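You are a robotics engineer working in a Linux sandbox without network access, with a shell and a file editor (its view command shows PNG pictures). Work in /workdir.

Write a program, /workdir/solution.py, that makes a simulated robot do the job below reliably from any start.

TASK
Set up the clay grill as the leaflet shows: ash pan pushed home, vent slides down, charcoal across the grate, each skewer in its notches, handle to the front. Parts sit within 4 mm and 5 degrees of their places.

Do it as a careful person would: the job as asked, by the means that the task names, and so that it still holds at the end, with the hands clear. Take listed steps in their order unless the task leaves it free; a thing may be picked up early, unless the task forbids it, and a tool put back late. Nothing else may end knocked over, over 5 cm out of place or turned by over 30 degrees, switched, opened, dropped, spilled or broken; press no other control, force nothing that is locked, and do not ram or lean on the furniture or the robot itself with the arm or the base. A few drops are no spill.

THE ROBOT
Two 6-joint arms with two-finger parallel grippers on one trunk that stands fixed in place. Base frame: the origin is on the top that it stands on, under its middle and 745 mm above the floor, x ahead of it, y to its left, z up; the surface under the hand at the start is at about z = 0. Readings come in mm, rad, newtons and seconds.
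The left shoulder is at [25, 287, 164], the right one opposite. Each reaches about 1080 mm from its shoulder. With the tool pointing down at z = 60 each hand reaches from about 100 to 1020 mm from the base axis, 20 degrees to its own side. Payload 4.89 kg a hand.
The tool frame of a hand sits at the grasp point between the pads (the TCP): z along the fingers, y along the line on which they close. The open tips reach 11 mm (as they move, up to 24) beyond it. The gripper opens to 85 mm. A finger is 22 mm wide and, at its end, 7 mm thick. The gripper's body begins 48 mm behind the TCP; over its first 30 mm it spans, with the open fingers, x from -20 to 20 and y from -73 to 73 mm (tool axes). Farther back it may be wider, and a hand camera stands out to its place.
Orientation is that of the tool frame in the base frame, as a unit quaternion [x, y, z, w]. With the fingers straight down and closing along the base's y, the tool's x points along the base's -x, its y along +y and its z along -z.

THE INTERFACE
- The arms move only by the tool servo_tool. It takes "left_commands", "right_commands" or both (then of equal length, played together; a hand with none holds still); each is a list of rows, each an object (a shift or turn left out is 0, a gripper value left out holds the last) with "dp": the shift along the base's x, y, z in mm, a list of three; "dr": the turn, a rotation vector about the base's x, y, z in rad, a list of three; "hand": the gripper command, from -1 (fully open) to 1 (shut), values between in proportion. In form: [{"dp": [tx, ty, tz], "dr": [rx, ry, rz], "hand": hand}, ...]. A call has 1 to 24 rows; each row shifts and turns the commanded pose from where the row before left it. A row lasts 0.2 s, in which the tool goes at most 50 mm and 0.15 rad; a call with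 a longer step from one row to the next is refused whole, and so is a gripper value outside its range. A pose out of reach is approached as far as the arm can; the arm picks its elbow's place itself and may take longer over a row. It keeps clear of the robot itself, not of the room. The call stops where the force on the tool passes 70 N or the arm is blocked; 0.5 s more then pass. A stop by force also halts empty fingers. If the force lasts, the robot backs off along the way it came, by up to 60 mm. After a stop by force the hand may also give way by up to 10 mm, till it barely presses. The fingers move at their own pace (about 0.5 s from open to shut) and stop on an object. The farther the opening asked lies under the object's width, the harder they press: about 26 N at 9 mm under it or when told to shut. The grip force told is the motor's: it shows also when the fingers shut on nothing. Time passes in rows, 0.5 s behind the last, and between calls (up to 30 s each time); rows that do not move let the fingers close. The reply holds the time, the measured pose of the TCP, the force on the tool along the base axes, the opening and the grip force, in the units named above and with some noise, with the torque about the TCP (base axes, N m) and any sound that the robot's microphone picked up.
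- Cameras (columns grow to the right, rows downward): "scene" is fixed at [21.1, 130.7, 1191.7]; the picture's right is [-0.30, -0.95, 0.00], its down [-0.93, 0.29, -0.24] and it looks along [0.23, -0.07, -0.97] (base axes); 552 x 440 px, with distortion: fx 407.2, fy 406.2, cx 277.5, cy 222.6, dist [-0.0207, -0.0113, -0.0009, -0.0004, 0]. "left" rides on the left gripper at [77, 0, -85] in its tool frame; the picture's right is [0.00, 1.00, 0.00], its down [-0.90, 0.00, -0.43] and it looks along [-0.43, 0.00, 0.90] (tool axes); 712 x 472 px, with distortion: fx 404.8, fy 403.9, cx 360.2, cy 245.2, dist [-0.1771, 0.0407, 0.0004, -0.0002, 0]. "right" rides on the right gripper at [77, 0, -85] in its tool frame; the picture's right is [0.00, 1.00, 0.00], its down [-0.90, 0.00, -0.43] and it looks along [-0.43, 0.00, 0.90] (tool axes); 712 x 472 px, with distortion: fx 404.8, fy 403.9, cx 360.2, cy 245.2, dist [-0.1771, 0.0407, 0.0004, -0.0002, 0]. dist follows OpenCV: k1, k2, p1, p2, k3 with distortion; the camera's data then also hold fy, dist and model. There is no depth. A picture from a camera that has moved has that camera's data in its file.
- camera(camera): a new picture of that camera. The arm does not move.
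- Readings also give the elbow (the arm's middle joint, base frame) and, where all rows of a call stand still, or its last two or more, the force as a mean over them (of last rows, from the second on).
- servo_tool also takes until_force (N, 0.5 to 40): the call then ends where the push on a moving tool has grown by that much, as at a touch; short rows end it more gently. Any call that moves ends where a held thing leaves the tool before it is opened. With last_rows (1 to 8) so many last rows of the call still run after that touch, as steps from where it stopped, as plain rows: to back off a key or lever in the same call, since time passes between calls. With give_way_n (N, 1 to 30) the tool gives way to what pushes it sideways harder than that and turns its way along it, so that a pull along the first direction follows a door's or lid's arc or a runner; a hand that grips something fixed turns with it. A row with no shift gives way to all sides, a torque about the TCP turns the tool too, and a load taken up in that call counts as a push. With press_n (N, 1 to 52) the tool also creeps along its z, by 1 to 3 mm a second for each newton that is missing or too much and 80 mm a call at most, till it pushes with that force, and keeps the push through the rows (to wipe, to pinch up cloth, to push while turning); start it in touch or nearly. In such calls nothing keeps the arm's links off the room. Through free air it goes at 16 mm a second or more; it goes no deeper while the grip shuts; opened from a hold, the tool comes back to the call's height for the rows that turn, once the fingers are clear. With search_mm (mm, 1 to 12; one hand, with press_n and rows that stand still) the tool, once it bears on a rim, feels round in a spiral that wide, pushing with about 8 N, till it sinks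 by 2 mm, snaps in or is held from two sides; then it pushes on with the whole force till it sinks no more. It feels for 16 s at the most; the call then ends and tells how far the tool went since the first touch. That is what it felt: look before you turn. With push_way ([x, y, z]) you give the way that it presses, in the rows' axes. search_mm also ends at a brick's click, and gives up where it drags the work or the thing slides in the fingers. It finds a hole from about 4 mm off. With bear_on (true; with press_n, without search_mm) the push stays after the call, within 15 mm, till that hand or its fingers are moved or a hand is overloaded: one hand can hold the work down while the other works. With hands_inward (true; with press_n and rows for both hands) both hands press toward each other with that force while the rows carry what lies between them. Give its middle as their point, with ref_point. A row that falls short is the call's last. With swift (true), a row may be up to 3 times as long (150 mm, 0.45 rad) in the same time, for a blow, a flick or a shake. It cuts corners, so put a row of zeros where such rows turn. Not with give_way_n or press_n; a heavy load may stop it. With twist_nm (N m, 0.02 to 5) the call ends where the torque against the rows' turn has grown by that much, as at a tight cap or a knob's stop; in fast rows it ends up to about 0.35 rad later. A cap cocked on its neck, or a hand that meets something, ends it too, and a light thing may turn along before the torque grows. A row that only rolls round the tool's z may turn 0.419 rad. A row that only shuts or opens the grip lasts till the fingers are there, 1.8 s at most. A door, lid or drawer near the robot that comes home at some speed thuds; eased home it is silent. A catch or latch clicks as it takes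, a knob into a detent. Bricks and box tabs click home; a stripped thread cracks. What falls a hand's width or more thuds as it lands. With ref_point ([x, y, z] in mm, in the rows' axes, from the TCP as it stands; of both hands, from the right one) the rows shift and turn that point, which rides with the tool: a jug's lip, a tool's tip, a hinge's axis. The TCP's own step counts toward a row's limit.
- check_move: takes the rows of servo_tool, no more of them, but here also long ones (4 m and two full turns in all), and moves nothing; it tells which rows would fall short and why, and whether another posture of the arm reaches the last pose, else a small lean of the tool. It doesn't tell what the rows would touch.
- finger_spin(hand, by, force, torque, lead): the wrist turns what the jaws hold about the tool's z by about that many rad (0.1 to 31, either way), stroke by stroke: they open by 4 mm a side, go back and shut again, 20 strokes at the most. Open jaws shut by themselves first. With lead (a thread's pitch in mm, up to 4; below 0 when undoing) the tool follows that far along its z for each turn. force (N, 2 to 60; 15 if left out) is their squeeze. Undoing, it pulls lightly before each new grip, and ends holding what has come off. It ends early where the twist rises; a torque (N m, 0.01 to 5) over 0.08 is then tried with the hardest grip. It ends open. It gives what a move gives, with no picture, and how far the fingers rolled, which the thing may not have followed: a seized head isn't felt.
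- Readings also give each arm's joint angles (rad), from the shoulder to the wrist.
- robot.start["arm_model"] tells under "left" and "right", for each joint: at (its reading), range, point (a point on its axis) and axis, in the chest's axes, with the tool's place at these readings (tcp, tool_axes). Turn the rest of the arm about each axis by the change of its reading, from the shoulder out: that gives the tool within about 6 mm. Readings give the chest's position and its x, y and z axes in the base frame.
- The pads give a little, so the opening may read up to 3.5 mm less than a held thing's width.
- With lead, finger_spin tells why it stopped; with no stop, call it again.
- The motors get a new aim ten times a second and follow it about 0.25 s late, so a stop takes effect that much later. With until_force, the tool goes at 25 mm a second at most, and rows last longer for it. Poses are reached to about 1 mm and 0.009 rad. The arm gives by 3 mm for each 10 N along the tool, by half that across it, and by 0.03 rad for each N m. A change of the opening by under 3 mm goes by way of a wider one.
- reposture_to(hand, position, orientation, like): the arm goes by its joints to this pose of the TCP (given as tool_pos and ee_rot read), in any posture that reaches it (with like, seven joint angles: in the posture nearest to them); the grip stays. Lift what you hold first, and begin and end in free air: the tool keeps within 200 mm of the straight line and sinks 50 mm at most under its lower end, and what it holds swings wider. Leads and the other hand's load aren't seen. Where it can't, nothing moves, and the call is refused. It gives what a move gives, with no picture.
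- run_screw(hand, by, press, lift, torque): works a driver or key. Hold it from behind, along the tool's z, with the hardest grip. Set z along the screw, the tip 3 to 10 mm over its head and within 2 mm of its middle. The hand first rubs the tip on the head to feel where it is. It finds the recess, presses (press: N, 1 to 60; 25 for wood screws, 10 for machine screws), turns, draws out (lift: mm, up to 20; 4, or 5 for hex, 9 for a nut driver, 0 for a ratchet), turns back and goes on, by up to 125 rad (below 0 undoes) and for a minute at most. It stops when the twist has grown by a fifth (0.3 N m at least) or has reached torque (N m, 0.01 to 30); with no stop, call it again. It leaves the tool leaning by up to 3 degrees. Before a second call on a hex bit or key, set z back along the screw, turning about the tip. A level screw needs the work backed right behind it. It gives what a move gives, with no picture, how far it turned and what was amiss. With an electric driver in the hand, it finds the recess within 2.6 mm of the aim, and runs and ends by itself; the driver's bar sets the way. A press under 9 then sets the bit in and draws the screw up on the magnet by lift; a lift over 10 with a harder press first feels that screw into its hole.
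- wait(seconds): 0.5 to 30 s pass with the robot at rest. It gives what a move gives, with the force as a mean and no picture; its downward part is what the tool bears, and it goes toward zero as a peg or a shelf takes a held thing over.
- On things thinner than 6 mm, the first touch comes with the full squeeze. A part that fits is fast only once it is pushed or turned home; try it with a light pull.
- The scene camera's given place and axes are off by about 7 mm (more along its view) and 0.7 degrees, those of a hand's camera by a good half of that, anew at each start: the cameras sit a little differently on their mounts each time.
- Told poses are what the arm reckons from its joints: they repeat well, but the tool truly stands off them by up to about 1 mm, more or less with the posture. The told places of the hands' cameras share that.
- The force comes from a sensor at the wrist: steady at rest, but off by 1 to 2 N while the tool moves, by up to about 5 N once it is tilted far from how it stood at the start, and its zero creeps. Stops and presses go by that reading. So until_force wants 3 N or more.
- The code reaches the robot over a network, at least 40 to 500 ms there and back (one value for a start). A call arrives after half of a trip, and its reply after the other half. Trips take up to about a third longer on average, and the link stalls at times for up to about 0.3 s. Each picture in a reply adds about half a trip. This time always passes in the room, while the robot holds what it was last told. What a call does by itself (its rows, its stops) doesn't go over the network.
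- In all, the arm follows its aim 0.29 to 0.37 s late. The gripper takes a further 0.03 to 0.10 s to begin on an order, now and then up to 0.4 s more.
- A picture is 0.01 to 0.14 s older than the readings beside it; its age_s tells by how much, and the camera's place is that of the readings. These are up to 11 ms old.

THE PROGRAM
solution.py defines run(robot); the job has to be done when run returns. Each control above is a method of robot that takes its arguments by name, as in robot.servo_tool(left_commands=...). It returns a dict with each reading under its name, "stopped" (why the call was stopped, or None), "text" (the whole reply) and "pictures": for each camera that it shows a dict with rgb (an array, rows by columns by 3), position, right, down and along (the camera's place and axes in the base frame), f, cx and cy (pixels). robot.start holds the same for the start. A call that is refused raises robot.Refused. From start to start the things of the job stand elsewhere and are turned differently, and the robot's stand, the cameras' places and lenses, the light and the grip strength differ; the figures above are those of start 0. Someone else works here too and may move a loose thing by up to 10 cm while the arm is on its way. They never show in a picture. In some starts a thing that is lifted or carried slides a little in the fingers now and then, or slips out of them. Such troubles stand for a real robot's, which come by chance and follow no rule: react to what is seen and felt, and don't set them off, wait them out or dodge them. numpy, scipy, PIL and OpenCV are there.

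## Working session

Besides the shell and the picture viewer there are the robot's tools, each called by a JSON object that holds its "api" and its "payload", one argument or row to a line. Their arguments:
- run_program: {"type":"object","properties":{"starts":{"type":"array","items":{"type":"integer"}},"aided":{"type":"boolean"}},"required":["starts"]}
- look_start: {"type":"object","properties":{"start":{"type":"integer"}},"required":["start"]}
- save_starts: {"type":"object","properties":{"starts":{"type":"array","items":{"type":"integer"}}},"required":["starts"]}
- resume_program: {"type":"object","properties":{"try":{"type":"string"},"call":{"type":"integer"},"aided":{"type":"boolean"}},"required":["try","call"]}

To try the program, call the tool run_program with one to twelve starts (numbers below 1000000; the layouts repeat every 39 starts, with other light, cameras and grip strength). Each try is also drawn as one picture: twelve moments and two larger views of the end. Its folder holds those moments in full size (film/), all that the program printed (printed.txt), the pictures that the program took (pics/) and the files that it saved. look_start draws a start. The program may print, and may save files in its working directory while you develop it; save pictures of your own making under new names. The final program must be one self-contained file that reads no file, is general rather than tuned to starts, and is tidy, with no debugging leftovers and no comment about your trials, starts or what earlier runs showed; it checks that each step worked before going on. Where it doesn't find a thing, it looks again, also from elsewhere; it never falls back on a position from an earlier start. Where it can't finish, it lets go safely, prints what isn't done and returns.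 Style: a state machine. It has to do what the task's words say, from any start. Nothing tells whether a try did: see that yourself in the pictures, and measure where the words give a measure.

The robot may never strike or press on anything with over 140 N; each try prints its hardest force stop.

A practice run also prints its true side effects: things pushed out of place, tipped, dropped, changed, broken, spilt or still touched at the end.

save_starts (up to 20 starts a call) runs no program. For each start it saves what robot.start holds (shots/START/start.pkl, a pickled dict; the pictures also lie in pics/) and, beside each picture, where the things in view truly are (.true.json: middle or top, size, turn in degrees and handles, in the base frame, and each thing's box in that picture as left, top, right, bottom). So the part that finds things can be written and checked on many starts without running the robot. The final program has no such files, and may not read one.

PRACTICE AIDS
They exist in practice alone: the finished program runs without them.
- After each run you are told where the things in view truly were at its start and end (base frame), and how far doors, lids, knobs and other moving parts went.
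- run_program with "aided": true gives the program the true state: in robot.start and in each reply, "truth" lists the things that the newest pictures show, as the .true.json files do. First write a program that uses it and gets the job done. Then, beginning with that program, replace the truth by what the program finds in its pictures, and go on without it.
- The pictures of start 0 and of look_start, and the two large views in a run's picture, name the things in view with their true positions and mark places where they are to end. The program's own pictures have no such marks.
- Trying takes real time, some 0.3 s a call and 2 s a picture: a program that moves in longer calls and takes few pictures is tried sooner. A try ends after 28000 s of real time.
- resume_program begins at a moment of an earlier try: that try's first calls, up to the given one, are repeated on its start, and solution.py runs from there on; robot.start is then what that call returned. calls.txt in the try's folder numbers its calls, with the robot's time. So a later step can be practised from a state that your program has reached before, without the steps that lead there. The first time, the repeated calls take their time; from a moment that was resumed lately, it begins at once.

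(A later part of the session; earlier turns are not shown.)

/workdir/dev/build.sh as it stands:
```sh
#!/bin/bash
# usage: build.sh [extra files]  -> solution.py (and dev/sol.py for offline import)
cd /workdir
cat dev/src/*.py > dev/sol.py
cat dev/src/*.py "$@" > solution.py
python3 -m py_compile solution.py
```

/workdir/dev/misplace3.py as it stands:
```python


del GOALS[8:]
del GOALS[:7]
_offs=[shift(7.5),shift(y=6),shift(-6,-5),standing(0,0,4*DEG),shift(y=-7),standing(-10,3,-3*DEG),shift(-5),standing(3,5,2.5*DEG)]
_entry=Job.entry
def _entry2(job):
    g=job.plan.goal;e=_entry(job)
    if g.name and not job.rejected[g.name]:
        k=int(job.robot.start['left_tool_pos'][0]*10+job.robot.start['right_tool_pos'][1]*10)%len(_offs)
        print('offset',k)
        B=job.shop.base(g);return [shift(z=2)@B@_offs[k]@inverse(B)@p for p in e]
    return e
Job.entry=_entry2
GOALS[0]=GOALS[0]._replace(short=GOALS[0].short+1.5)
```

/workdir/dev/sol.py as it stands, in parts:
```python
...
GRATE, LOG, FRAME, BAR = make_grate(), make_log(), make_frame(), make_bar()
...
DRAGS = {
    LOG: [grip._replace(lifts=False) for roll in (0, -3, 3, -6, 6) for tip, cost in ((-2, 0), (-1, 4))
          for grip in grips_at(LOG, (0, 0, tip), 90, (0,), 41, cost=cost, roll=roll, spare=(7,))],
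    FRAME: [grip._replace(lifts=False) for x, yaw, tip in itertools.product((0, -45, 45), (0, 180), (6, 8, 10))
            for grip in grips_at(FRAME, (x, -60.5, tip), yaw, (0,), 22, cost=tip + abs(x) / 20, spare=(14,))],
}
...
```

{"api": "run_program", "payload": {
  "starts": [1,2,3,4,5,6,7,8,9,10],
  "aided": true
}}

```text
start 1: the program ran to its end; ended at 226 s after 129 calls; force stops 0; side effects: none; picture: runs/054_start1/film.png
truly, at the start (base frame, mm): clay grill middle [467.0, 40.0, 58.0], turned -95.0 degrees; ash pan middle [300.0, 62.0, 15.0], turned -89.0 degrees; fire grate middle [272.0, 331.0, 11.0], turned -109.0 degrees; charcoal log middle [242.0, -293.0, 18.0], turned 156.0 degrees; charcoal log middle [179.0, 118.0, 18.0], turned -170.0 degrees; charcoal log middle [256.0, -444.0, 18.0], turned 36.0 degrees; vent slide middle [372.0, -150.0, 22.0], turned -76.0 degrees; vent slide middle [505.0, -157.0, 22.0], turned 116.0 degrees; rim frame middle [449.0, 367.0, 13.0], turned 91.0 degrees; notched bar middle [566.0, 341.0, 8.0], turned -91.0 degrees; notched bar middle [672.0, -141.0, 8.0], turned 136.0 degrees; dumpling skewer middle [444.0, -303.0, 18.0], turned -95.0 degrees; leek skewer middle [439.0, -354.0, 16.0], turned -95.0 degrees; meatball skewer middle [449.0, -251.0, 18.0], turned -95.0 degrees; leaflet middle [690.0, 276.0, 133.0], turned -89.0 degrees; square dish middle [446.0, -303.0, 6.0], turned -95.0 degrees
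truly, at the end (base frame, mm): clay grill middle [467.0, 40.0, 58.0], turned -95.0 degrees; ash pan middle [300.0, 62.0, 15.0], turned -89.0 degrees; fire grate middle [272.0, 331.0, 11.0], turned -109.0 degrees; charcoal log middle [242.0, -293.0, 18.0], turned 156.0 degrees; charcoal log middle [179.0, 118.0, 18.0], turned -170.0 degrees; charcoal log middle [256.0, -444.0, 18.0], turned 36.0 degrees; vent slide middle [372.0, -150.0, 22.0], turned -76.0 degrees; vent slide middle [505.0, -157.0, 22.0], turned 116.0 degrees; rim frame middle [467.0, 40.0, 116.0], turned 85.0 degrees; notched bar middle [566.0, 341.0, 8.0], turned -91.0 degrees; notched bar middle [672.0, -141.0, 8.0], turned 136.0 degrees; dumpling skewer middle [444.0, -303.0, 18.0], turned -95.0 degrees; leek skewer middle [439.0, -354.0, 16.0], turned -95.0 degrees; meatball skewer middle [449.0, -251.0, 18.0], turned -95.0 degrees
Setback: the rim frame is not where it was seen
Setback: the rim frame lies 10 mm and 5 degrees off its place
Setback: the rim frame lies 6 mm and 5 degrees off its place
The grill is set up.
calls 129 pics 43 time 225.9 cpu 28.247140232

start 2: the program ran to its end; ended at 179 s after 87 calls; force stops 0; side effects: none; picture: runs/054_start2/film.png
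truly, at the start (base frame, mm): clay grill middle [466.0, 23.0, 58.0], turned -97.0 degrees; ash pan middle [278.0, 35.0, 15.0], turned -93.0 degrees; fire grate middle [253.0, 283.0, 11.0], turned -118.0 degrees; charcoal log middle [241.0, -413.0, 18.0], turned -29.0 degrees; charcoal log middle [230.0, -139.0, 18.0], turned -177.0 degrees; vent slide middle [343.0, -201.0, 22.0], turned -104.0 degrees; vent slide middle [447.0, -148.0, 22.0], turned 88.0 degrees; rim frame middle [437.0, 353.0, 13.0], turned -89.0 degrees; notched bar middle [561.0, 311.0, 8.0], turned -91.0 degrees; notched bar middle [645.0, -186.0, 8.0], turned -175.0 degrees; dumpling skewer middle [461.0, -336.0, 18.0], turned -102.0 degrees; leek skewer middle [463.0, -444.0, 12.0], turned 129.0 degrees; meatball skewer middle [472.0, -286.0, 18.0], turned -102.0 degrees; square dish middle [462.0, -337.0, 6.0], turned -102.0 degrees; leaflet middle [694.0, 302.0, 133.0], turned -89.0 degrees
truly, at the end (base frame, mm): clay grill middle [466.0, 23.0, 58.0], turned -97.0 degrees; ash pan middle [278.0, 35.0, 15.0], turned -93.0 degrees; fire grate middle [253.0, 283.0, 11.0], turned -118.0 degrees; charcoal log middle [241.0, -413.0, 18.0], turned -29.0 degrees; charcoal log middle [230.0, -139.0, 18.0], turned -177.0 degrees; charcoal log middle [148.0, -118.0, 18.0], turned -38.0 degrees; vent slide middle [343.0, -201.0, 22.0], turned -104.0 degrees; vent slide middle [447.0, -148.0, 22.0], turned 88.0 degrees; rim frame middle [466.0, 24.0, 116.0], turned -97.0 degrees; notched bar middle [561.0, 311.0, 8.0], turned -91.0 degrees; notched bar middle [645.0, -186.0, 8.0], turned -175.0 degrees; dumpling skewer middle [461.0, -336.0, 18.0], turned -102.0 degrees; leek skewer middle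 [463.0, -444.0, 12.0], turned 129.0 degrees; meatball skewer middle [472.0, -286.0, 18.0], turned -102.0 degrees
Setback: the rim frame lies 13 mm and 4 degrees off its place
The grill is set up.
calls 87 pics 29 time 178.7 cpu 21.421312121

start 3: the program ran to its end; ended at 215 s after 114 calls; force stops 0; side effects: none; picture: runs/054_start3/film.png
truly, at the start (base frame, mm): clay grill middle [445.0, -158.0, 58.0], turned -87.0 degrees; ash pan middle [236.0, -131.0, 15.0], turned 17.0 degrees; fire grate middle [179.0, 98.0, 11.0], turned -111.0 degrees; charcoal log middle [264.0, -442.0, 18.0], turned 14.0 degrees; charcoal log middle [217.0, -331.0, 18.0], turned -41.0 degrees; vent slide middle [315.0, -283.0, 22.0], turned -85.0 degrees; vent slide middle [485.0, -360.0, 22.0], turned 108.0 degrees; rim frame middle [368.0, 167.0, 13.0], turned -87.0 degrees; notched bar middle [522.0, 151.0, 8.0], turned -88.0 degrees; notched bar middle [670.0, -415.0, 8.0], turned -128.0 degrees; dumpling skewer middle [428.0, -547.0, 18.0], turned -72.0 degrees; leek skewer middle [444.0, -596.0, 16.0], turned -72.0 degrees; meatball skewer middle [412.0, -497.0, 18.0], turned -72.0 degrees; square dish middle [429.0, -546.0, 6.0], turned -72.0 degrees; leaflet middle [691.0, 53.0, 133.0], turned -88.0 degrees
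truly, at the end (base frame, mm): clay grill middle [445.0, -158.0, 58.0], turned -87.0 degrees; ash pan middle [236.0, -131.0, 15.0], turned 17.0 degrees; fire grate middle [179.0, 98.0, 11.0], turned -111.0 degrees; charcoal log middle [264.0, -442.0, 18.0], turned 14.0 degrees; charcoal log middle [217.0, -331.0, 18.0], turned -41.0 degrees; charcoal log middle [179.0, -551.0, 18.0], turned -178.0 degrees; vent slide middle [315.0, -283.0, 22.0], turned -85.0 degrees; vent slide middle [485.0, -360.0, 22.0], turned 108.0 degrees; rim frame middle [446.0, -158.0, 116.0], turned -87.0 degrees; notched bar middle [522.0, 151.0, 8.0], turned -88.0 degrees; notched bar middle [670.0, -415.0, 8.0], turned -128.0 degrees; dumpling skewer middle [428.0, -547.0, 18.0], turned -72.0 degrees; leek skewer middle [444.0, -596.0, 16.0], turned -72.0 degrees; meatball skewer middle [412.0, -497.0, 18.0], turned -72.0 degrees; pine panel middle [406.0, 550.0, 78.0], turned -90.0 degrees; maple panel middle [355.0, 550.0, 78.0], turned -90.0 degrees
Setback: the rim frame lies 7 mm and 3 degrees off its place
Setback: the rim frame lies 7 mm and 3 degrees off its place
The grill is set up.
calls 114 pics 36 time 214.6 cpu 26.048970124

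start 4: the program ran to its end; ended at 179 s after 88 calls; force stops 0; side effects: none; picture: runs/054_start4/film.png
truly, at the start (base frame, mm): clay grill middle [460.0, 30.0, 58.0], turned -87.0 degrees; ash pan middle [275.0, 78.0, 15.0], turned -80.0 degrees; fire grate middle [213.0, 316.0, 11.0], turned -118.0 degrees; charcoal log middle [122.0, -106.0, 18.0], turned 65.0 degrees; charcoal log middle [297.0, -88.0, 18.0], turned -84.0 degrees; charcoal log middle [207.0, -254.0, 18.0], turned 72.0 degrees; vent slide middle [317.0, -193.0, 22.0], turned -95.0 degrees; vent slide middle [470.0, -188.0, 22.0], turned 113.0 degrees; rim frame middle [458.0, 378.0, 13.0], turned -90.0 degrees; notched bar middle [557.0, 330.0, 8.0], turned -90.0 degrees; notched bar middle [606.0, -159.0, 8.0], turned -68.0 degrees; dumpling skewer middle [413.0, -349.0, 18.0], turned -72.0 degrees; leek skewer middle [429.0, -398.0, 16.0], turned -72.0 degrees; meatball skewer middle [397.0, -299.0, 18.0], turned -72.0 degrees; leaflet middle [683.0, 242.0, 133.0], turned -92.0 degrees; square dish middle [415.0, -348.0, 6.0], turned -72.0 degrees
truly, at the end (base frame, mm): clay grill middle [460.0, 30.0, 58.0], turned -87.0 degrees; ash pan middle [275.0, 78.0, 15.0], turned -80.0 degrees; fire grate middle [213.0, 316.0, 11.0], turned -118.0 degrees; charcoal log middle [122.0, -106.0, 18.0], turned 65.0 degrees; charcoal log middle [297.0, -88.0, 18.0], turned -84.0 degrees; charcoal log middle [207.0, -254.0, 18.0], turned 72.0 degrees; vent slide middle [317.0, -193.0, 22.0], turned -95.0 degrees; vent slide middle [470.0, -188.0, 22.0], turned 113.0 degrees; rim frame middle [460.0, 30.0, 116.0], turned -87.0 degrees; notched bar middle [557.0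, 330.0, 8.0], turned -90.0 degrees; notched bar middle [606.0, -159.0, 8.0], turned -68.0 degrees; dumpling skewer middle [413.0, -349.0, 18.0], turned -72.0 degrees; leek skewer middle [429.0, -398.0, 16.0], turned -72.0 degrees; meatball skewer middle [397.0, -299.0, 18.0], turned -72.0 degrees
Setback: the rim frame lies 14 mm and 6 degrees off its place
The grill is set up.
calls 88 pics 29 time 179.0 cpu 22.995626173

start 5: the program ran to its end; ended at 161 s after 88 calls; force stops 0; side effects: none; picture: runs/054_start5/film.png
truly, at the start (base frame, mm): clay grill middle [477.0, 42.0, 58.0], turned -90.0 degrees; ash pan middle [303.0, 18.0, 15.0], turned -176.0 degrees; fire grate middle [283.0, 392.0, 11.0], turned 102.0 degrees; charcoal log middle [283.0, -177.0, 18.0], turned 39.0 degrees; charcoal log middle [195.0, -290.0, 18.0], turned 112.0 degrees; charcoal log middle [277.0, -405.0, 18.0], turned 79.0 degrees; vent slide middle [387.0, -151.0, 22.0], turned -122.0 degrees; vent slide middle [550.0, -133.0, 22.0], turned 179.0 degrees; rim frame middle [444.0, 331.0, 13.0], turned -91.0 degrees; notched bar middle [557.0, 330.0, 8.0], turned -90.0 degrees; notched bar middle [610.0, -131.0, 8.0], turned -91.0 degrees; dumpling skewer middle [443.0, -330.0, 18.0], turned -85.0 degrees; leek skewer middle [447.0, -381.0, 16.0], turned -85.0 degrees; meatball skewer middle [439.0, -278.0, 18.0], turned -85.0 degrees; leaflet middle [683.0, 258.0, 133.0], turned -92.0 degrees; square dish middle [444.0, -330.0, 6.0], turned -85.0 degrees
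truly, at the end (base frame, mm): clay grill middle [477.0, 42.0, 58.0], turned -90.0 degrees; ash pan middle [303.0, 18.0, 15.0], turned -176.0 degrees; fire grate middle [283.0, 392.0, 11.0], turned 102.0 degrees; charcoal log middle [283.0, -177.0, 18.0], turned 39.0 degrees; charcoal log middle [195.0, -290.0, 18.0], turned 112.0 degrees; charcoal log middle [277.0, -405.0, 18.0], turned 79.0 degrees; vent slide middle [387.0, -151.0, 22.0], turned -122.0 degrees; vent slide middle [550.0, -133.0, 22.0], turned 179.0 degrees; rim frame middle [478.0, 41.0, 116.0], turned -90.0 degrees; notched bar middle [557.0, 330.0, 8.0], turned -90.0 degrees; notched bar middle [610.0, -131.0, 8.0], turned -91.0 degrees; dumpling skewer middle [443.0, -330.0, 18.0], turned -85.0 degrees; leek skewer middle [447.0, -381.0, 16.0], turned -85.0 degrees; meatball skewer middle [439.0, -278.0, 18.0], turned -85.0 degrees
Setback: the rim frame lies 8 mm and 3 degrees off its place
The grill is set up.
calls 88 pics 29 time 160.5 cpu 22.229961396

start 6: the program ran to its end; ended at 190 s after 100 calls; force stops 0; side effects: none; picture: runs/054_start6/film.png
truly, at the start (base frame, mm): clay grill middle [410.0, -70.0, 58.0], turned -90.0 degrees; ash pan middle [220.0, -19.0, 15.0], turned 84.0 degrees; fire grate middle [155.0, 223.0, 11.0], turned -112.0 degrees; charcoal log middle [187.0, -215.0, 18.0], turned -18.0 degrees; vent slide middle [331.0, -265.0, 22.0], turned -54.0 degrees; vent slide middle [434.0, -266.0, 22.0], turned 87.0 degrees; rim frame middle [353.0, 231.0, 13.0], turned -91.0 degrees; notched bar middle [480.0, 285.0, 8.0], turned -99.0 degrees; notched bar middle [557.0, -200.0, 8.0], turned 104.0 degrees; dumpling skewer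 middle [439.0, -440.0, 18.0], turned -101.0 degrees; leek skewer middle [429.0, -491.0, 16.0], turned -101.0 degrees; meatball skewer middle [449.0, -389.0, 18.0], turned -101.0 degrees; square dish middle [440.0, -440.0, 6.0], turned -101.0 degrees; leaflet middle [638.0, 200.0, 133.0], turned -91.0 degrees
truly, at the end (base frame, mm): clay grill middle [410.0, -70.0, 58.0], turned -90.0 degrees; ash pan middle [220.0, -19.0, 15.0], turned 84.0 degrees; fire grate middle [155.0, 223.0, 11.0], turned -112.0 degrees; charcoal log middle [187.0, -215.0, 18.0], turned -18.0 degrees; charcoal log middle [233.0, -450.0, 18.0], turned 53.0 degrees; vent slide middle [331.0, -265.0, 22.0], turned -54.0 degrees; vent slide middle [434.0, -266.0, 22.0], turned 87.0 degrees; rim frame middle [409.0, -69.0, 116.0], turned -90.0 degrees; notched bar middle [480.0, 285.0, 8.0], turned -99.0 degrees; notched bar middle [557.0, -200.0, 8.0], turned 104.0 degrees; dumpling skewer middle [439.0, -440.0, 18.0], turned -101.0 degrees; leek skewer middle [429.0, -491.0, 16.0], turned -101.0 degrees; meatball skewer middle [449.0, -389.0, 18.0], turned -101.0 degrees; pine panel middle [400.0, 650.0, 78.0], turned -90.0 degrees; pine panel middle [356.0, 650.0, 78.0], turned -90.0 degrees; maple panel middle [437.0, 650.0, 78.0], turned -90.0 degrees
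Setback: the rim frame is not seen in its place
The grill is set up.
calls 100 pics 34 time 189.9 cpu 27.13677368

start 7: the program ran to its end; ended at 202 s after 113 calls; force stops 0; side effects: none; picture: runs/054_start7/film.png
truly, at the start (base frame, mm): clay grill middle [448.0, 25.0, 58.0], turned -90.0 degrees; ash pan middle [260.0, 48.0, 15.0], turned -62.0 degrees; fire grate middle [209.0, 284.0, 11.0], turned 99.0 degrees; charcoal log middle [192.0, -144.0, 18.0], turned -97.0 degrees; charcoal log middle [301.0, -162.0, 18.0], turned 97.0 degrees; charcoal log middle [203.0, -273.0, 18.0], turned 53.0 degrees; vent slide middle [385.0, -174.0, 22.0], turned 164.0 degrees; vent slide middle [517.0, -159.0, 22.0], turned 82.0 degrees; rim frame middle [418.0, 367.0, 13.0], turned -75.0 degrees; notched bar middle [554.0, 353.0, 8.0], turned -89.0 degrees; notched bar middle [677.0, -218.0, 8.0], turned -50.0 degrees; dumpling skewer middle [425.0, -315.0, 18.0], turned -90.0 degrees; leek skewer middle [425.0, -367.0, 16.0], turned -90.0 degrees; meatball skewer middle [425.0, -263.0, 18.0], turned -90.0 degrees; leaflet middle [691.0, 314.0, 133.0], turned -92.0 degrees; square dish middle [427.0, -315.0, 6.0], turned -90.0 degrees
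truly, at the end (base frame, mm): clay grill middle [448.0, 25.0, 58.0], turned -90.0 degrees; ash pan middle [260.0, 48.0, 15.0], turned -62.0 degrees; fire grate middle [209.0, 284.0, 11.0], turned 99.0 degrees; charcoal log middle [192.0, -144.0, 18.0], turned -97.0 degrees; charcoal log middle [301.0, -162.0, 18.0], turned 97.0 degrees; charcoal log middle [203.0, -273.0, 18.0], turned 53.0 degrees; vent slide middle [385.0, -174.0, 22.0], turned 164.0 degrees; vent slide middle [517.0, -159.0, 22.0], turned 82.0 degrees; rim frame middle [448.0, 25.0, 116.0], turned -90.0 degrees; notched bar middle [554.0, 353.0, 8.0], turned -89.0 degrees; notched bar middle [677.0, -218.0, 8.0], turned -50.0 degrees; dumpling skewer middle [425.0, -315.0, 18.0], turned -90.0 degrees; leek skewer middle [425.0, -367.0, 16.0], turned -90.0 degrees; meatball skewer middle [425.0, -263.0, 18.0], turned -90.0 degrees
Setback: the rim frame lies 8 mm and 5 degrees off its place
Setback: the rim frame lies 8 mm and 5 degrees off its place
The grill is set up.
calls 113 pics 36 time 202.1 cpu 26.02689221

start 8: the program ran to its end; ended at 153 s after 86 calls; force stops 0; side effects: none; picture: runs/054_start8/film.png
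truly, at the start (base frame, mm): clay grill middle [457.0, 32.0, 58.0], turned -91.0 degrees; ash pan middle [265.0, 53.0, 15.0], turned -101.0 degrees; fire grate middle [213.0, 296.0, 11.0], turned -110.0 degrees; charcoal log middle [235.0, -151.0, 18.0], turned 58.0 degrees; charcoal log middle [201.0, -307.0, 18.0], turned -84.0 degrees; vent slide middle [337.0, -123.0, 22.0], turned -51.0 degrees; vent slide middle [417.0, -144.0, 22.0], turned -179.0 degrees; rim frame middle [442.0, 351.0, 13.0], turned -101.0 degrees; notched bar middle [563.0, 326.0, 8.0], turned -88.0 degrees; notched bar middle [645.0, -237.0, 8.0], turned 100.0 degrees; dumpling skewer middle [425.0, -305.0, 18.0], turned -91.0 degrees; leek skewer middle [424.0, -357.0, 16.0], turned -91.0 degrees; meatball skewer middle [426.0, -253.0, 18.0], turned -91.0 degrees; square dish middle [426.0, -305.0, 6.0], turned -91.0 degrees; leaflet middle [692.0, 311.0, 133.0], turned -92.0 degrees
truly, at the end (base frame, mm): clay grill middle [457.0, 32.0, 58.0], turned -91.0 degrees; ash pan middle [265.0, 53.0, 15.0], turned -101.0 degrees; fire grate middle [213.0, 296.0, 11.0], turned -110.0 degrees; charcoal log middle [235.0, -151.0, 18.0], turned 58.0 degrees; charcoal log middle [201.0, -307.0, 18.0], turned -84.0 degrees; charcoal log middle [324.0, -470.0, 18.0], turned 19.0 degrees; vent slide middle [337.0, -123.0, 22.0], turned -51.0 degrees; vent slide middle [417.0, -144.0, 22.0], turned -179.0 degrees; rim frame middle [457.0, 33.0, 116.0], turned -91.0 degrees; notched bar middle [563.0, 326.0, 8.0], turned -88.0 degrees; notched bar middle [645.0, -237.0, 8.0], turned 100.0 degrees; dumpling skewer middle [425.0, -305.0, 18.0], turned -91.0 degrees; leek skewer middle [424.0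, -357.0, 16.0], turned -91.0 degrees; meatball skewer middle [426.0, -253.0, 18.0], turned -91.0 degrees
Setback: the rim frame lies 12 mm and 4 degrees off its place
The grill is set up.
calls 86 pics 29 time 153.0 cpu 22.821392156

start 9: the program ran to its end; ended at 215 s after 115 calls; force stops 0; side effects: none; picture: runs/054_start9/film.png
truly, at the start (base frame, mm): clay grill middle [463.0, -75.0, 58.0], turned -92.0 degrees; ash pan middle [251.0, -63.0, 15.0], turned -70.0 degrees; fire grate middle [205.0, 207.0, 11.0], turned -57.0 degrees; charcoal log middle [279.0, -266.0, 18.0], turned -20.0 degrees; charcoal log middle [156.0, -257.0, 18.0], turned -55.0 degrees; charcoal log middle [203.0, -402.0, 18.0], turned 54.0 degrees; vent slide middle [358.0, -268.0, 22.0], turned 3.0 degrees; vent slide middle [489.0, -246.0, 22.0], turned 77.0 degrees; rim frame middle [395.0, 208.0, 13.0], turned -89.0 degrees; notched bar middle [561.0, 137.0, 8.0], turned -89.0 degrees; notched bar middle [628.0, -211.0, 8.0], turned 78.0 degrees; dumpling skewer middle [427.0, -434.0, 18.0], turned -92.0 degrees; leek skewer middle [424.0, -486.0, 16.0], turned -92.0 degrees; meatball skewer middle [429.0, -382.0, 18.0], turned -92.0 degrees; leaflet middle [688.0, 147.0, 133.0], turned -89.0 degrees; square dish middle [428.0, -434.0, 6.0], turned -92.0 degrees
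truly, at the end (base frame, mm): clay grill middle [463.0, -75.0, 58.0], turned -92.0 degrees; ash pan middle [251.0, -63.0, 15.0], turned -70.0 degrees; fire grate middle [205.0, 207.0, 11.0], turned -57.0 degrees; charcoal log middle [279.0, -266.0, 18.0], turned -20.0 degrees; charcoal log middle [156.0, -257.0, 18.0], turned -55.0 degrees; charcoal log middle [203.0, -402.0, 18.0], turned 54.0 degrees; vent slide middle [358.0, -268.0, 22.0], turned 3.0 degrees; vent slide middle [489.0, -246.0, 22.0], turned 77.0 degrees; rim frame middle [463.0, -75.0, 116.0], turned -92.0 degrees; notched bar middle [561.0, 137.0, 8.0], turned -89.0 degrees; notched bar middle [628.0, -211.0, 8.0], turned 78.0 degrees; dumpling skewer middle [427.0, -434.0, 18.0], turned -92.0 degrees; leek skewer middle [424.0, -486.0, 16.0], turned -92.0 degrees; meatball skewer middle [429.0, -382.0, 18.0], turned -92.0 degrees; pine panel middle [406.0, 650.0, 78.0], turned -90.0 degrees; maple panel middle [355.0, 650.0, 78.0], turned -90.0 degrees
Setback: the rim frame is not where it was seen
Setback: the rim frame lies 13 mm and 4 degrees off its place
The grill is set up.
calls 115 pics 37 time 215.4 cpu 25.040365575

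start 10: the program ran to its end; ended at 184 s after 91 calls; force stops 0; side effects: none; picture: runs/054_start10/film.png
truly, at the start (base frame, mm): clay grill middle [490.0, 5.0, 58.0], turned -97.0 degrees; ash pan middle [300.0, 61.0, 15.0], turned -93.0 degrees; fire grate middle [266.0, 280.0, 11.0], turned -77.0 degrees; charcoal log middle [266.0, -85.0, 18.0], turned -104.0 degrees; charcoal log middle [280.0, -166.0, 18.0], turned -80.0 degrees; charcoal log middle [260.0, -285.0, 18.0], turned -155.0 degrees; vent slide middle [380.0, -184.0, 22.0], turned 174.0 degrees; vent slide middle [477.0, -177.0, 22.0], turned 76.0 degrees; rim frame middle [434.0, 347.0, 13.0], turned 90.0 degrees; notched bar middle [553.0, 322.0, 8.0], turned -99.0 degrees; notched bar middle [655.0, -338.0, 8.0], turned -61.0 degrees; dumpling skewer middle [444.0, -314.0, 18.0], turned -91.0 degrees; leek skewer middle [460.0, -446.0, 11.0], turned 113.0 degrees; meatball skewer middle [445.0, -262.0, 18.0], turned -91.0 degrees; leaflet middle [691.0, 273.0, 133.0], turned -90.0 degrees; square dish middle [446.0, -314.0, 6.0], turned -91.0 degrees
truly, at the end (base frame, mm): clay grill middle [490.0, 5.0, 58.0], turned -97.0 degrees; ash pan middle [300.0, 61.0, 15.0], turned -93.0 degrees; fire grate middle [266.0, 280.0, 11.0], turned -77.0 degrees; charcoal log middle [266.0, -85.0, 18.0], turned -104.0 degrees; charcoal log middle [280.0, -166.0, 18.0], turned -80.0 degrees; charcoal log middle [260.0, -285.0, 18.0], turned -155.0 degrees; vent slide middle [380.0, -184.0, 22.0], turned 174.0 degrees; vent slide middle [477.0, -177.0, 22.0], turned 76.0 degrees; rim frame middle [491.0, 6.0, 116.0], turned 83.0 degrees; notched bar middle [553.0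, 322.0, 8.0], turned -99.0 degrees; notched bar middle [655.0, -338.0, 8.0], turned -61.0 degrees; dumpling skewer middle [444.0, -314.0, 18.0], turned -91.0 degrees; leek skewer middle [460.0, -446.0, 11.0], turned 113.0 degrees; meatball skewer middle [445.0, -262.0, 18.0], turned -91.0 degrees
Setback: the rim frame lies 13 mm and 6 degrees off its place
The grill is set up.
calls 91 pics 29 time 184.0 cpu 22.409493853
```

```bash
cd /workdir; for s in 1 3 6 7; do echo == $s; grep -v "grill s=" runs/054_start$s/log.txt | sed -n '/PLAN rim/,$p' | cut -c1-175 | head -48; done
```

```text
== 1
[32 t=68] PLAN rim frame at [448.  367.3   0. ] -> rim frame left lean 0 x [-1.  0. -0.] open 44 cost 4.2 cpu 0.2
    fit v[15] rim frame s=0.95 last=[0.95, 342.23] d=[ 0.9 -0.5 -0.1] r=[0. 0. 0.] vs truth [-0.1 -0.2 -0.6] yaw -0.3 tilt 0.0/0
   MOVED approach rim frame [457.0, 436.0, 13.0] 90.0 tilt 0
    fit v[15, 16] rim frame s=0.51 last=[0.01, 192.65] d=[ 0.  -0.   0.1] r=[ 0.  0. -0.] vs truth [ -8.1 -69.2  -0.5] yaw 0.7 tilt 0.0/0
Setback: the rim frame is not where it was seen
[42 t=94] sight_grill up to v17 [] ['rim frame']
    fit v[18, 19, 20, 21] grate s=0.99 last=[0.99, 272.87] d=[ 0.4 -0.3  0.3] r=[ 0.   0.  -0.1] vs truth [-0.3 -0.4  0.3] yaw -0.1 tilt 0.0/0
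    fit v[18, 19, 20, 21] notched bar s=0.89 last=[0.88, 163.36] d=[ 0.6 -0.2  0.2] r=[0. 0. 0.] vs truth [-0.3 -0.1  0.2] yaw -0.4 tilt 0.0/0
[50 t=105] inspect up to v21 ['rim frame vs truth [ 0.3  0.5 -0.5] yaw 0.0 tilt 0.0/0'] []
   found [('rim fr', 457, 436, 90)] cpu 1.8
[50 t=105] PLAN rim frame at [457.3 436.5   0. ] -> rim frame left lean 0 x [ 1. -0. -0.] open 44 cost 4.2 cpu 0.2
    fit v[22] rim frame s=0.91 last=[0.91, 365.88] d=[-0.1  0.1 -0.3] r=[0. 0. 0.] vs truth [ 0.1  0.5 -0.8] yaw 0.0 tilt 0.0/0
    fit v[22, 23] rim frame s=0.87 last=[0.84, 174.96] d=[0.3 0.  0.2] r=[ 0.  0. -0.] vs truth [ 0.4  0.6 -0.6] yaw 0.0 tilt 0.0/0
    gap 22.1 25.2
offset 7
offset 7
    fit v[24] rim frame held s=0.87 last=[0.87, 110.47] d=[ 0.4 -0.3  0.2] r=[ 0.6  0.9 -0.1] vs truth [-0.4 -0.6  0.3] yaw 0.2 tilt 1.1/0
offset 7
offset 7
offset 7
      stop: stopped in row 10 (left hand): touch [-0.3 -0.6 -3.4] at [ 3.6  5.1 10.4] [-0.6 -0.3  2.6] []
    seated off [ 3.6  5.1 10.4] [-0.6 -0.3  2.6] squeeze 24.4 tries 0
    fit v[25, 26] rim frame s=0.89 last=[0.89, 396.44] d=[ 7.9 -0.6  5.6] r=[0.3 5.  0.8] vs truth [0.4 0.2 0.1] yaw 0.0 tilt 5.0/5
    fit v[25, 26, 27, 28] rim frame s=0.92 last=[0.94, 296.29] d=[ 8.2 -1.2  5.4] r=[0.5 5.3 0.7] vs truth [ 0.4 -0.5 -0.2] yaw 0.0 tilt 5.3/5
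Setback: the rim frame lies 10 mm and 5 degrees off its place
[81 t=156] sight_grill up to v29 [] []
[81 t=156] PLAN rim frame at [475.2  38.6 108.4] -> rim frame left lean 0 x [ 1. -0. -0.] open 36 cost 9.1 cpu 0.3
    fit v[30] rim frame s=0.96 last=[0.96, 417.92] d=[0.3 1.2 1.3] r=[0.3 1.5 0. ] vs truth [1.  0.7 1.1] yaw 0.0 tilt 6.8/5
    fit v[30, 31] rim frame s=0.97 last=[0.99, 244.31] d=[-0.1  0.   0.4] r=[ 0.1 -0.2 -0. ] vs truth [0.8 0.7 1.4] yaw -0.0 tilt 6.6/5
      stop: stopped in row 7 (left hand): touch [0.  0.5 0.6] at  []
    fit v[32, 33] rim frame s=0.98 last=[0.99, 403.16] d=[ 1.8 -1.2  6. ] r=[0.6 5.5 0.4] vs truth [ 0.4 -0.6  0.4] yaw -0.2 tilt 5.5/5
    fit v[32, 33, 34, 35] rim frame s=0.99 last=[0.97, 302.23] d=[ 2.  -1.1  5.8] r=[0.5 5.3 0.4] vs truth [ 0.4 -0.4  0.2] yaw -0.3 tilt 5.3/5
Setback: the rim frame lies 6 mm and 5 degrees off its place
[105 t=188] sight_grill up to v36 [] []
[105 t=188] PLAN rim frame at [469.2  38.7 108.8] -> rim frame left lean 0 x [-1.  0. -0.] open 36 cost 9.1 cpu 0.3
    fit v[37] rim frame s=0.96 last=[0.96, 368.97] d=[0.3 0.1 0.7] r=[-0.2  0.8  0. ] vs truth [ 0.8 -0.2  0.9] yaw -0.2 tilt 6.2/5
    fit v[37, 38] rim frame s=0.97 last=[0.98, 184.86] d=[0.  0.  0.6] r=[-0.2  0.2  0. ] vs truth [ 0.9 -0.2  1.4] yaw -0.2 tilt 6.4/5
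    fit v[39, 40] rim frame s=0.95 last=[0.99, 276.72] d=[-0.6  0.7 -0.5] r=[-0.2 -0.1 -0. ] vs truth [ 0.1  0.5 -1. ] yaw 0.3 tilt 0.2/0
    VERIFY rim frame [-0.6 -0.6  0.3] [ 0.1 -0.2 -0. ]
    fit v[41, 42, 43] rim frame s=0.96 last=[0.99, 403.19] d=[-0.  -0.   0.5] r=[ 0.  0. -0.] vs truth [ 0.   0.5 -0.5] yaw 0.3 tilt 0.2/0
    fit v[41, 42, 43] ash pan s=0.93 last=[0.92, 148.44] d=[-0.2 -0.1 -0.3] r=[0. 0. 0.] vs truth [ 0.1 -0.1 -0.3] yaw 0.3 tilt 0.0/0
    fit v[41, 42, 43] rim frame s=0.96 last=[0.99, 378.06] d=[ 0.  -0.1  0.3] r=[-0.2 -0.1 -0. ] vs truth [ 0.   0.5 -0.7] yaw 0.3 tilt 0.4/0
[128 t=220] review up to v43 [] []
The grill is set up.
calls 129 pics 43 time 225.9 cpu 28.247140232
== 3
[33 t=70] PLAN rim frame at [367.5 166.7   0. ] -> rim frame right lean 0 x [ 1. -0. -0.] open 44 cost 4.2 cpu 0.2
    fit v[15] rim frame s=0.95 last=[0.95, 443.85] d=[0.8 0.2 0.5] r=[ 0.  0. -0.] vs truth [ 0.3 -0.1  0. ] yaw 0.3 tilt 0.0/0
    fit v[15, 16] rim frame s=0.94 last=[0.92, 245.38] d=[ 0.  -0.  -0.1] r=[0. 0. 0.] vs truth [ 0.4 -0.1 -0.1] yaw 0.3 tilt 0.0/0
    gap 22.0 34.0
offset 6
offset 6
    fit v[17] rim frame held s=0.84 last=[0.84, 122.83] d=[ 0.4 -0.4  0. ] r=[0.1 0.3 0.1] vs truth [ 0.1 -0.7  0.7] yaw -0.4 tilt 0.4/0
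offset 6
offset 6
offset 6
      stop: stopped in row 12 (right hand): touch [ 0.5  0.  -2.4] at [-5.  -0.   8.4] [ 0.  -0.6 -0.1] []
    seated off [-5.  -0.   8.4] [ 0.  -0.6 -0.1] squeeze 34.4 tries 0
    fit v[18, 19] rim frame s=0.96 last=[0.98, 322.51] d=[0.2 4.  6. ] r=[-3.  -0.5  0.1] vs truth [ 0.6 -0.4  0.5] yaw -0.3 tilt 3.1/3
    fit v[18, 19, 20, 21] rim frame s=0.96 last=[0.98, 313.99] d=[-0.   4.2  6.1] r=[-2.8 -0.3 -0. ] vs truth [ 0.9 -0.6  0.6] yaw -0.4 tilt 2.9/3
Setback: the rim frame lies 7 mm and 3 degrees off its place
[66 t=142] sight_grill up to v22 [] []
[66 t=142] PLAN rim frame at [ 445.9 -154.2  109.1] -> rim frame right lean 0 x [-1.  0. -0.] open 36 cost 13.2 cpu 0.5
    fit v[23] rim frame s=0.98 last=[0.98, 436.1] d=[-0.   0.   1.4] r=[-0.1 -0.9  0.1] vs truth [ 0.7 -0.6  1.9] yaw -0.4 tilt 3.1/3
    fit v[23, 24] rim frame s=0.99 last=[0.99, 264.96] d=[0.3 0.1 0.4] r=[-0.2  0.1 -0. ] vs truth [ 1.  -0.5  2.4] yaw -0.4 tilt 3.3/3
      stop: stopped in row 3 (right hand): touch [ 0.2 -1.4  0.2] at  []
    fit v[25, 26] rim frame s=0.99 last=[0.99, 337.49] d=[1.1 2.7 6.4] r=[-2.9 -0.2  0.1] vs truth [ 0.4 -0.8  0.9] yaw -0.4 tilt 2.9/3
    fit v[25, 26, 27, 28] rim frame s=0.98 last=[0.98, 312.34] d=[0.4 3.7 6.2] r=[-2.9 -0.1 -0. ] vs truth [ 0.4 -0.7  0.7] yaw -0.4 tilt 2.9/3
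Setback: the rim frame lies 7 mm and 3 degrees off its place
[91 t=181] sight_grill up to v29 [] []
[91 t=181] PLAN rim frame at [ 446.4 -154.3  109.2] -> rim frame right lean 0 x [-1.  0. -0.] open 36 cost 13.2 cpu 0.5
    fit v[30] rim frame s=0.99 last=[0.99, 422.46] d=[-0.2 -0.2  1.1] r=[-0.3  1.  -0.1] vs truth [ 0.4 -0.8  1.7] yaw -0.4 tilt 3.3/3
    fit v[30, 31] rim frame s=0.99 last=[0.98, 220.18] d=[ 0.1  0.  -0. ] r=[ 0.1 -0.3  0. ] vs truth [ 0.4 -0.8  1.7] yaw -0.4 tilt 3.1/3
      stop: stopped in row 3 (right hand): touch [-0.3 -3.5 -0.3] at  []
    fit v[32, 33] rim frame s=0.99 last=[0.98, 334.04] d=[0.2 0.6 0.6] r=[-0.3  0.1  0. ] vs truth [0.8 0.5 0.1] yaw -0.3 tilt 0.3/0
    VERIFY rim frame [-0.6  0.3  1.3] [-0.1 -0.3  0. ]
    fit v[34, 35, 36] rim frame s=0.99 last=[0.99, 392.25] d=[-0.   0.1 -0.4] r=[ 0.  -0.  -0.1] vs truth [ 0.8  0.6 -0.3] yaw -0.4 tilt 0.3/0
    fit v[34, 35, 36] ash pan s=0.85 last=[0.76, 230.76] d=[-0.3  0.1 -0.4] r=[0.  0.  0.1] vs truth [-1.   0.3 -0.4] yaw -0.0 tilt 0.0/0
    fit v[34, 35, 36] rim frame s=0.99 last=[0.99, 392.25] d=[-0.  -0.  -0.4] r=[0.1 0.1 0. ] vs truth [ 0.8  0.6 -0.3] yaw -0.4 tilt 0.3/0
[113 t=208] review up to v36 [] []
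The grill is set up.
calls 114 pics 36 time 214.6 cpu 26.048970124
== 6
[35 t=72] PLAN rim frame at [352.8 231.    0. ] -> rim frame right lean 0 x [-1.  0. -0.] open 44 cost 4.4 cpu 0.2
    fit v[16] rim frame s=0.97 last=[0.97, 370.01] d=[ 1.3 -0.7  0.5] r=[0. 0. 0.] vs truth [ 1.  -0.8 -0. ] yaw 0.2 tilt 0.0/0
    fit v[16, 17] rim frame s=0.93 last=[0.87, 227.26] d=[-0.1  0.2  0.2] r=[ 0.  0. -0.] vs truth [ 0.9 -0.6  0.1] yaw 0.1 tilt 0.0/0
    gap 22.0 43.3
offset 4
offset 4
    fit v[18] rim frame held s=0.77 last=[0.77, 111.03] d=[-0.7  0.3 -1.2] r=[-0.4 -0.7 -0. ] vs truth [-0.4 -1.1  0.8] yaw -0.1 tilt 0.8/1
offset 4
offset 4
offset 4
      stop: stopped in row 8 (right hand): touch [-0.5 -0.6 -2.7] at [ 0.7 -7.  12.9] [-0.1  0.7  0.4] []
    seated off [ 0.7 -7.  12.9] [-0.1  0.7  0.4] squeeze 42.9 tries 0
Setback: the rim frame is not seen in its place
[68 t=136] sight_grill up to v23 [] ['rim frame']
    fit v[24, 25, 26, 27] ash pan s=0.84 last=[0.75, 193.46] d=[-0.5  0.  -0.3] r=[ 0.   0.  -0.1] vs truth [-0.6 -0.6 -0.3] yaw 0.1 tilt 0.0/0
    fit v[24, 25, 26, 27] notched bar s=0.86 last=[0.95, 145.4] d=[0.6 0.7 0.1] r=[0.  0.  0.1] vs truth [ 0.9 -0.5  0.1] yaw -0.2 tilt 0.0/0
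[76 t=146] inspect up to v27 ['rim frame vs truth [ 0.3 -0.4  0.6] yaw -0.0 tilt 5.2/5'] []
   found [('rim fr', 404, -69, -90)] cpu 5.8
[76 t=146] PLAN rim frame at [404.4 -69.4 109.1] -> rim frame right lean 0 x [-1.  0. -0.] open 36 cost 9.1 cpu 0.3
    fit v[28] rim frame s=0.99 last=[0.99, 383.39] d=[-0.  -1.   0.2] r=[-0.2 -0.4 -0. ] vs truth [ 0.1 -1.4  0.8] yaw -0.0 tilt 5.7/5
    fit v[28, 29] rim frame s=0.97 last=[0.94, 196.33] d=[-0.3  0.   0.2] r=[-0.   0.4 -0. ] vs truth [-0.1 -1.3  1. ] yaw -0.1 tilt 5.3/5
    fit v[30, 31] rim frame s=0.95 last=[0.98, 268.59] d=[ 1.1  0.9 -0.5] r=[-0.2  0.1 -0.2] vs truth [ 0.4 -2.  -1. ] yaw 0.1 tilt 0.3/0
    VERIFY rim frame [-0.9  1.1 -0.2] [-0.1 -0.2 -0.2]
    fit v[32, 33, 34] rim frame s=0.98 last=[0.99, 276.38] d=[ 0.2  0.1 -0.1] r=[-0.   0.  -0.1] vs truth [ 0.6 -1.9 -1. ] yaw -0.0 tilt 0.3/0
    fit v[32, 33, 34] ash pan s=0.86 last=[0.8, 259.87] d=[ 0.8 -1.1 -0.7] r=[0.  0.  0.1] vs truth [ 0.2 -1.8 -1. ] yaw 0.2 tilt 0.0/0
    fit v[32, 33, 34] notched bar s=0.94 last=[0.81, 25.69] d=[ 0.2 -1.6  0.3] r=[ 0.   0.  -0.1] vs truth [ 1.2 -2.1  0.4] yaw -0.3 tilt 0.0/0
    fit v[32, 33, 34] rim frame s=0.98 last=[0.99, 277.58] d=[-0.  -0.  -0.1] r=[ 0. -0. -0.] vs truth [ 0.6 -1.9 -1.1] yaw -0.0 tilt 0.2/0
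[99 t=185] review up to v34 [] []
The grill is set up.
calls 100 pics 34 time 189.9 cpu 27.13677368
== 7
[34 t=71] PLAN rim frame at [417.6 367.8   0. ] -> rim frame left lean 0 x [-1.  0. -0.] open 44 cost 4.4 cpu 0.2
    fit v[15] rim frame s=0.97 last=[0.97, 406.17] d=[ 0.4 -0.5  0.4] r=[0. 0. 0.] vs truth [ 0.1  0.3 -0.1] yaw 0.1 tilt 0.0/0
    fit v[15, 16] rim frame s=0.94 last=[0.89, 212.79] d=[-0.1  0.1 -0.1] r=[0. 0. 0.] vs truth [-0.1  0.4 -0.1] yaw 0.1 tilt 0.0/0
    gap 22.1 30.6
offset 4
offset 4
    fit v[17] rim frame held s=0.96 last=[0.96, 149.62] d=[ 0.4  0.4 -0.7] r=[-0.4  0.4 -0.1] vs truth [ 0.1 -0.2  1. ] yaw -0.4 tilt 0.6/0
offset 4
offset 4
offset 4
      stop: stopped in row 9 (left hand): touch [-0.3  0.1 -2.2] at [ 1.  -6.6 12.4] [-0.  -0.3 -0. ] []
    seated off [ 1.  -6.6 12.4] [-0.  -0.3 -0. ] squeeze 30.0 tries 0
    fit v[18, 19] rim frame s=0.99 last=[0.98, 314.38] d=[-6.  -0.9  5.9] r=[ 0.1 -5.1 -0.1] vs truth [0.2 0.3 0.3] yaw -0.4 tilt 5.1/5
    fit v[18, 19, 20, 21] rim frame s=0.97 last=[0.95, 298.13] d=[-6.  -0.5  5.6] r=[-0.  -5.1 -0. ] vs truth [0.1 0.8 0.1] yaw -0.4 tilt 5.1/5
Setback: the rim frame lies 8 mm and 5 degrees off its place
[64 t=127] sight_grill up to v22 [] []
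[64 t=127] PLAN rim frame at [442.3  24.8 108.6] -> rim frame left lean 0 x [-1.  0. -0.] open 36 cost 9.3 cpu 0.3
    fit v[23] rim frame s=0.98 last=[0.98, 399.71] d=[-0.  -0.6  0.4] r=[-0.  -1.1 -0. ] vs truth [-0.1  0.2  0.4] yaw -0.4 tilt 6.2/5
    fit v[23, 24] rim frame s=0.99 last=[0.98, 204.95] d=[-0.   0.   0.4] r=[-0.2  0.2 -0. ] vs truth [-0.1  0.3  0.9] yaw -0.4 tilt 6.0/5
      stop: stopped in row 3 (left hand): touch [ 1.5 -0.5  0.3] at  []
    fit v[25, 26] rim frame s=0.97 last=[0.97, 287.18] d=[-5.6 -0.6  5.4] r=[ 0.2 -5.  -0. ] vs truth [ 0.5  0.6 -0.1] yaw -0.3 tilt 5.0/5
    fit v[25, 26, 27, 28] rim frame s=0.97 last=[0.93, 297.27] d=[-5.2 -0.7  5.9] r=[ 0.  -5.2  0. ] vs truth [0.7 0.6 0.4] yaw -0.3 tilt 5.2/5
Setback: the rim frame lies 8 mm and 5 degrees off its place
[88 t=157] sight_grill up to v29 [] []
[88 t=157] PLAN rim frame at [442.8  24.6 108.9] -> rim frame left lean 0 x [ 1. -0. -0.] open 36 cost 9.2 cpu 0.3
    fit v[30] rim frame s=0.97 last=[0.97, 391.65] d=[-0.4 -0.3 -1.2] r=[ 0.1  0.2 -0.1] vs truth [ 0.4  0.2 -0.9] yaw -0.4 tilt 5.1/5
    fit v[30, 31] rim frame s=0.97 last=[0.86, 271.98] d=[0.1 1.  1.4] r=[ 0.1 -0.6  0. ] vs truth [0.3 1.2 0.5] yaw -0.3 tilt 5.7/5
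    fit v[32, 33] rim frame s=0.86 last=[0.97, 295.07] d=[-0.4 -0.1 -0.1] r=[-0.1 -0.1  0.1] vs truth [-0.2  0.2 -0.6] yaw -0.2 tilt 0.2/0
    VERIFY rim frame [ 0.1 -0.4  0.3] [ 0.1 -0.1  0.1]
    fit v[34, 35, 36] rim frame s=0.97 last=[0.95, 440.58] d=[ 0.  -0.5  0.5] r=[-0.  -0.  -0.1] vs truth [-0.2 -0.3 -0.1] yaw -0.3 tilt 0.2/0
    fit v[34, 35, 36] ash pan s=0.90 last=[0.7, 197.93] d=[ 0.3  0.2 -0.3] r=[0. 0. 0.] vs truth [ 0.9  1.2 -0.3] yaw 0.2 tilt 0.0/0
    fit v[34, 35, 36] rim frame s=0.98 last=[0.99, 440.79] d=[0.  0.1 0.8] r=[ 0.2 -0.4  0. ] vs truth [-0.2 -0.3  0.2] yaw -0.3 tilt 0.6/0
[111 t=194] review up to v36 [] []
The grill is set up.
calls 113 pics 36 time 202.1 cpu 26.02689221
```

```bash
cd /workdir; cp -r dev/src dev/src_054; dev/build.sh dev/debug.py
```

```text
(no output)
```

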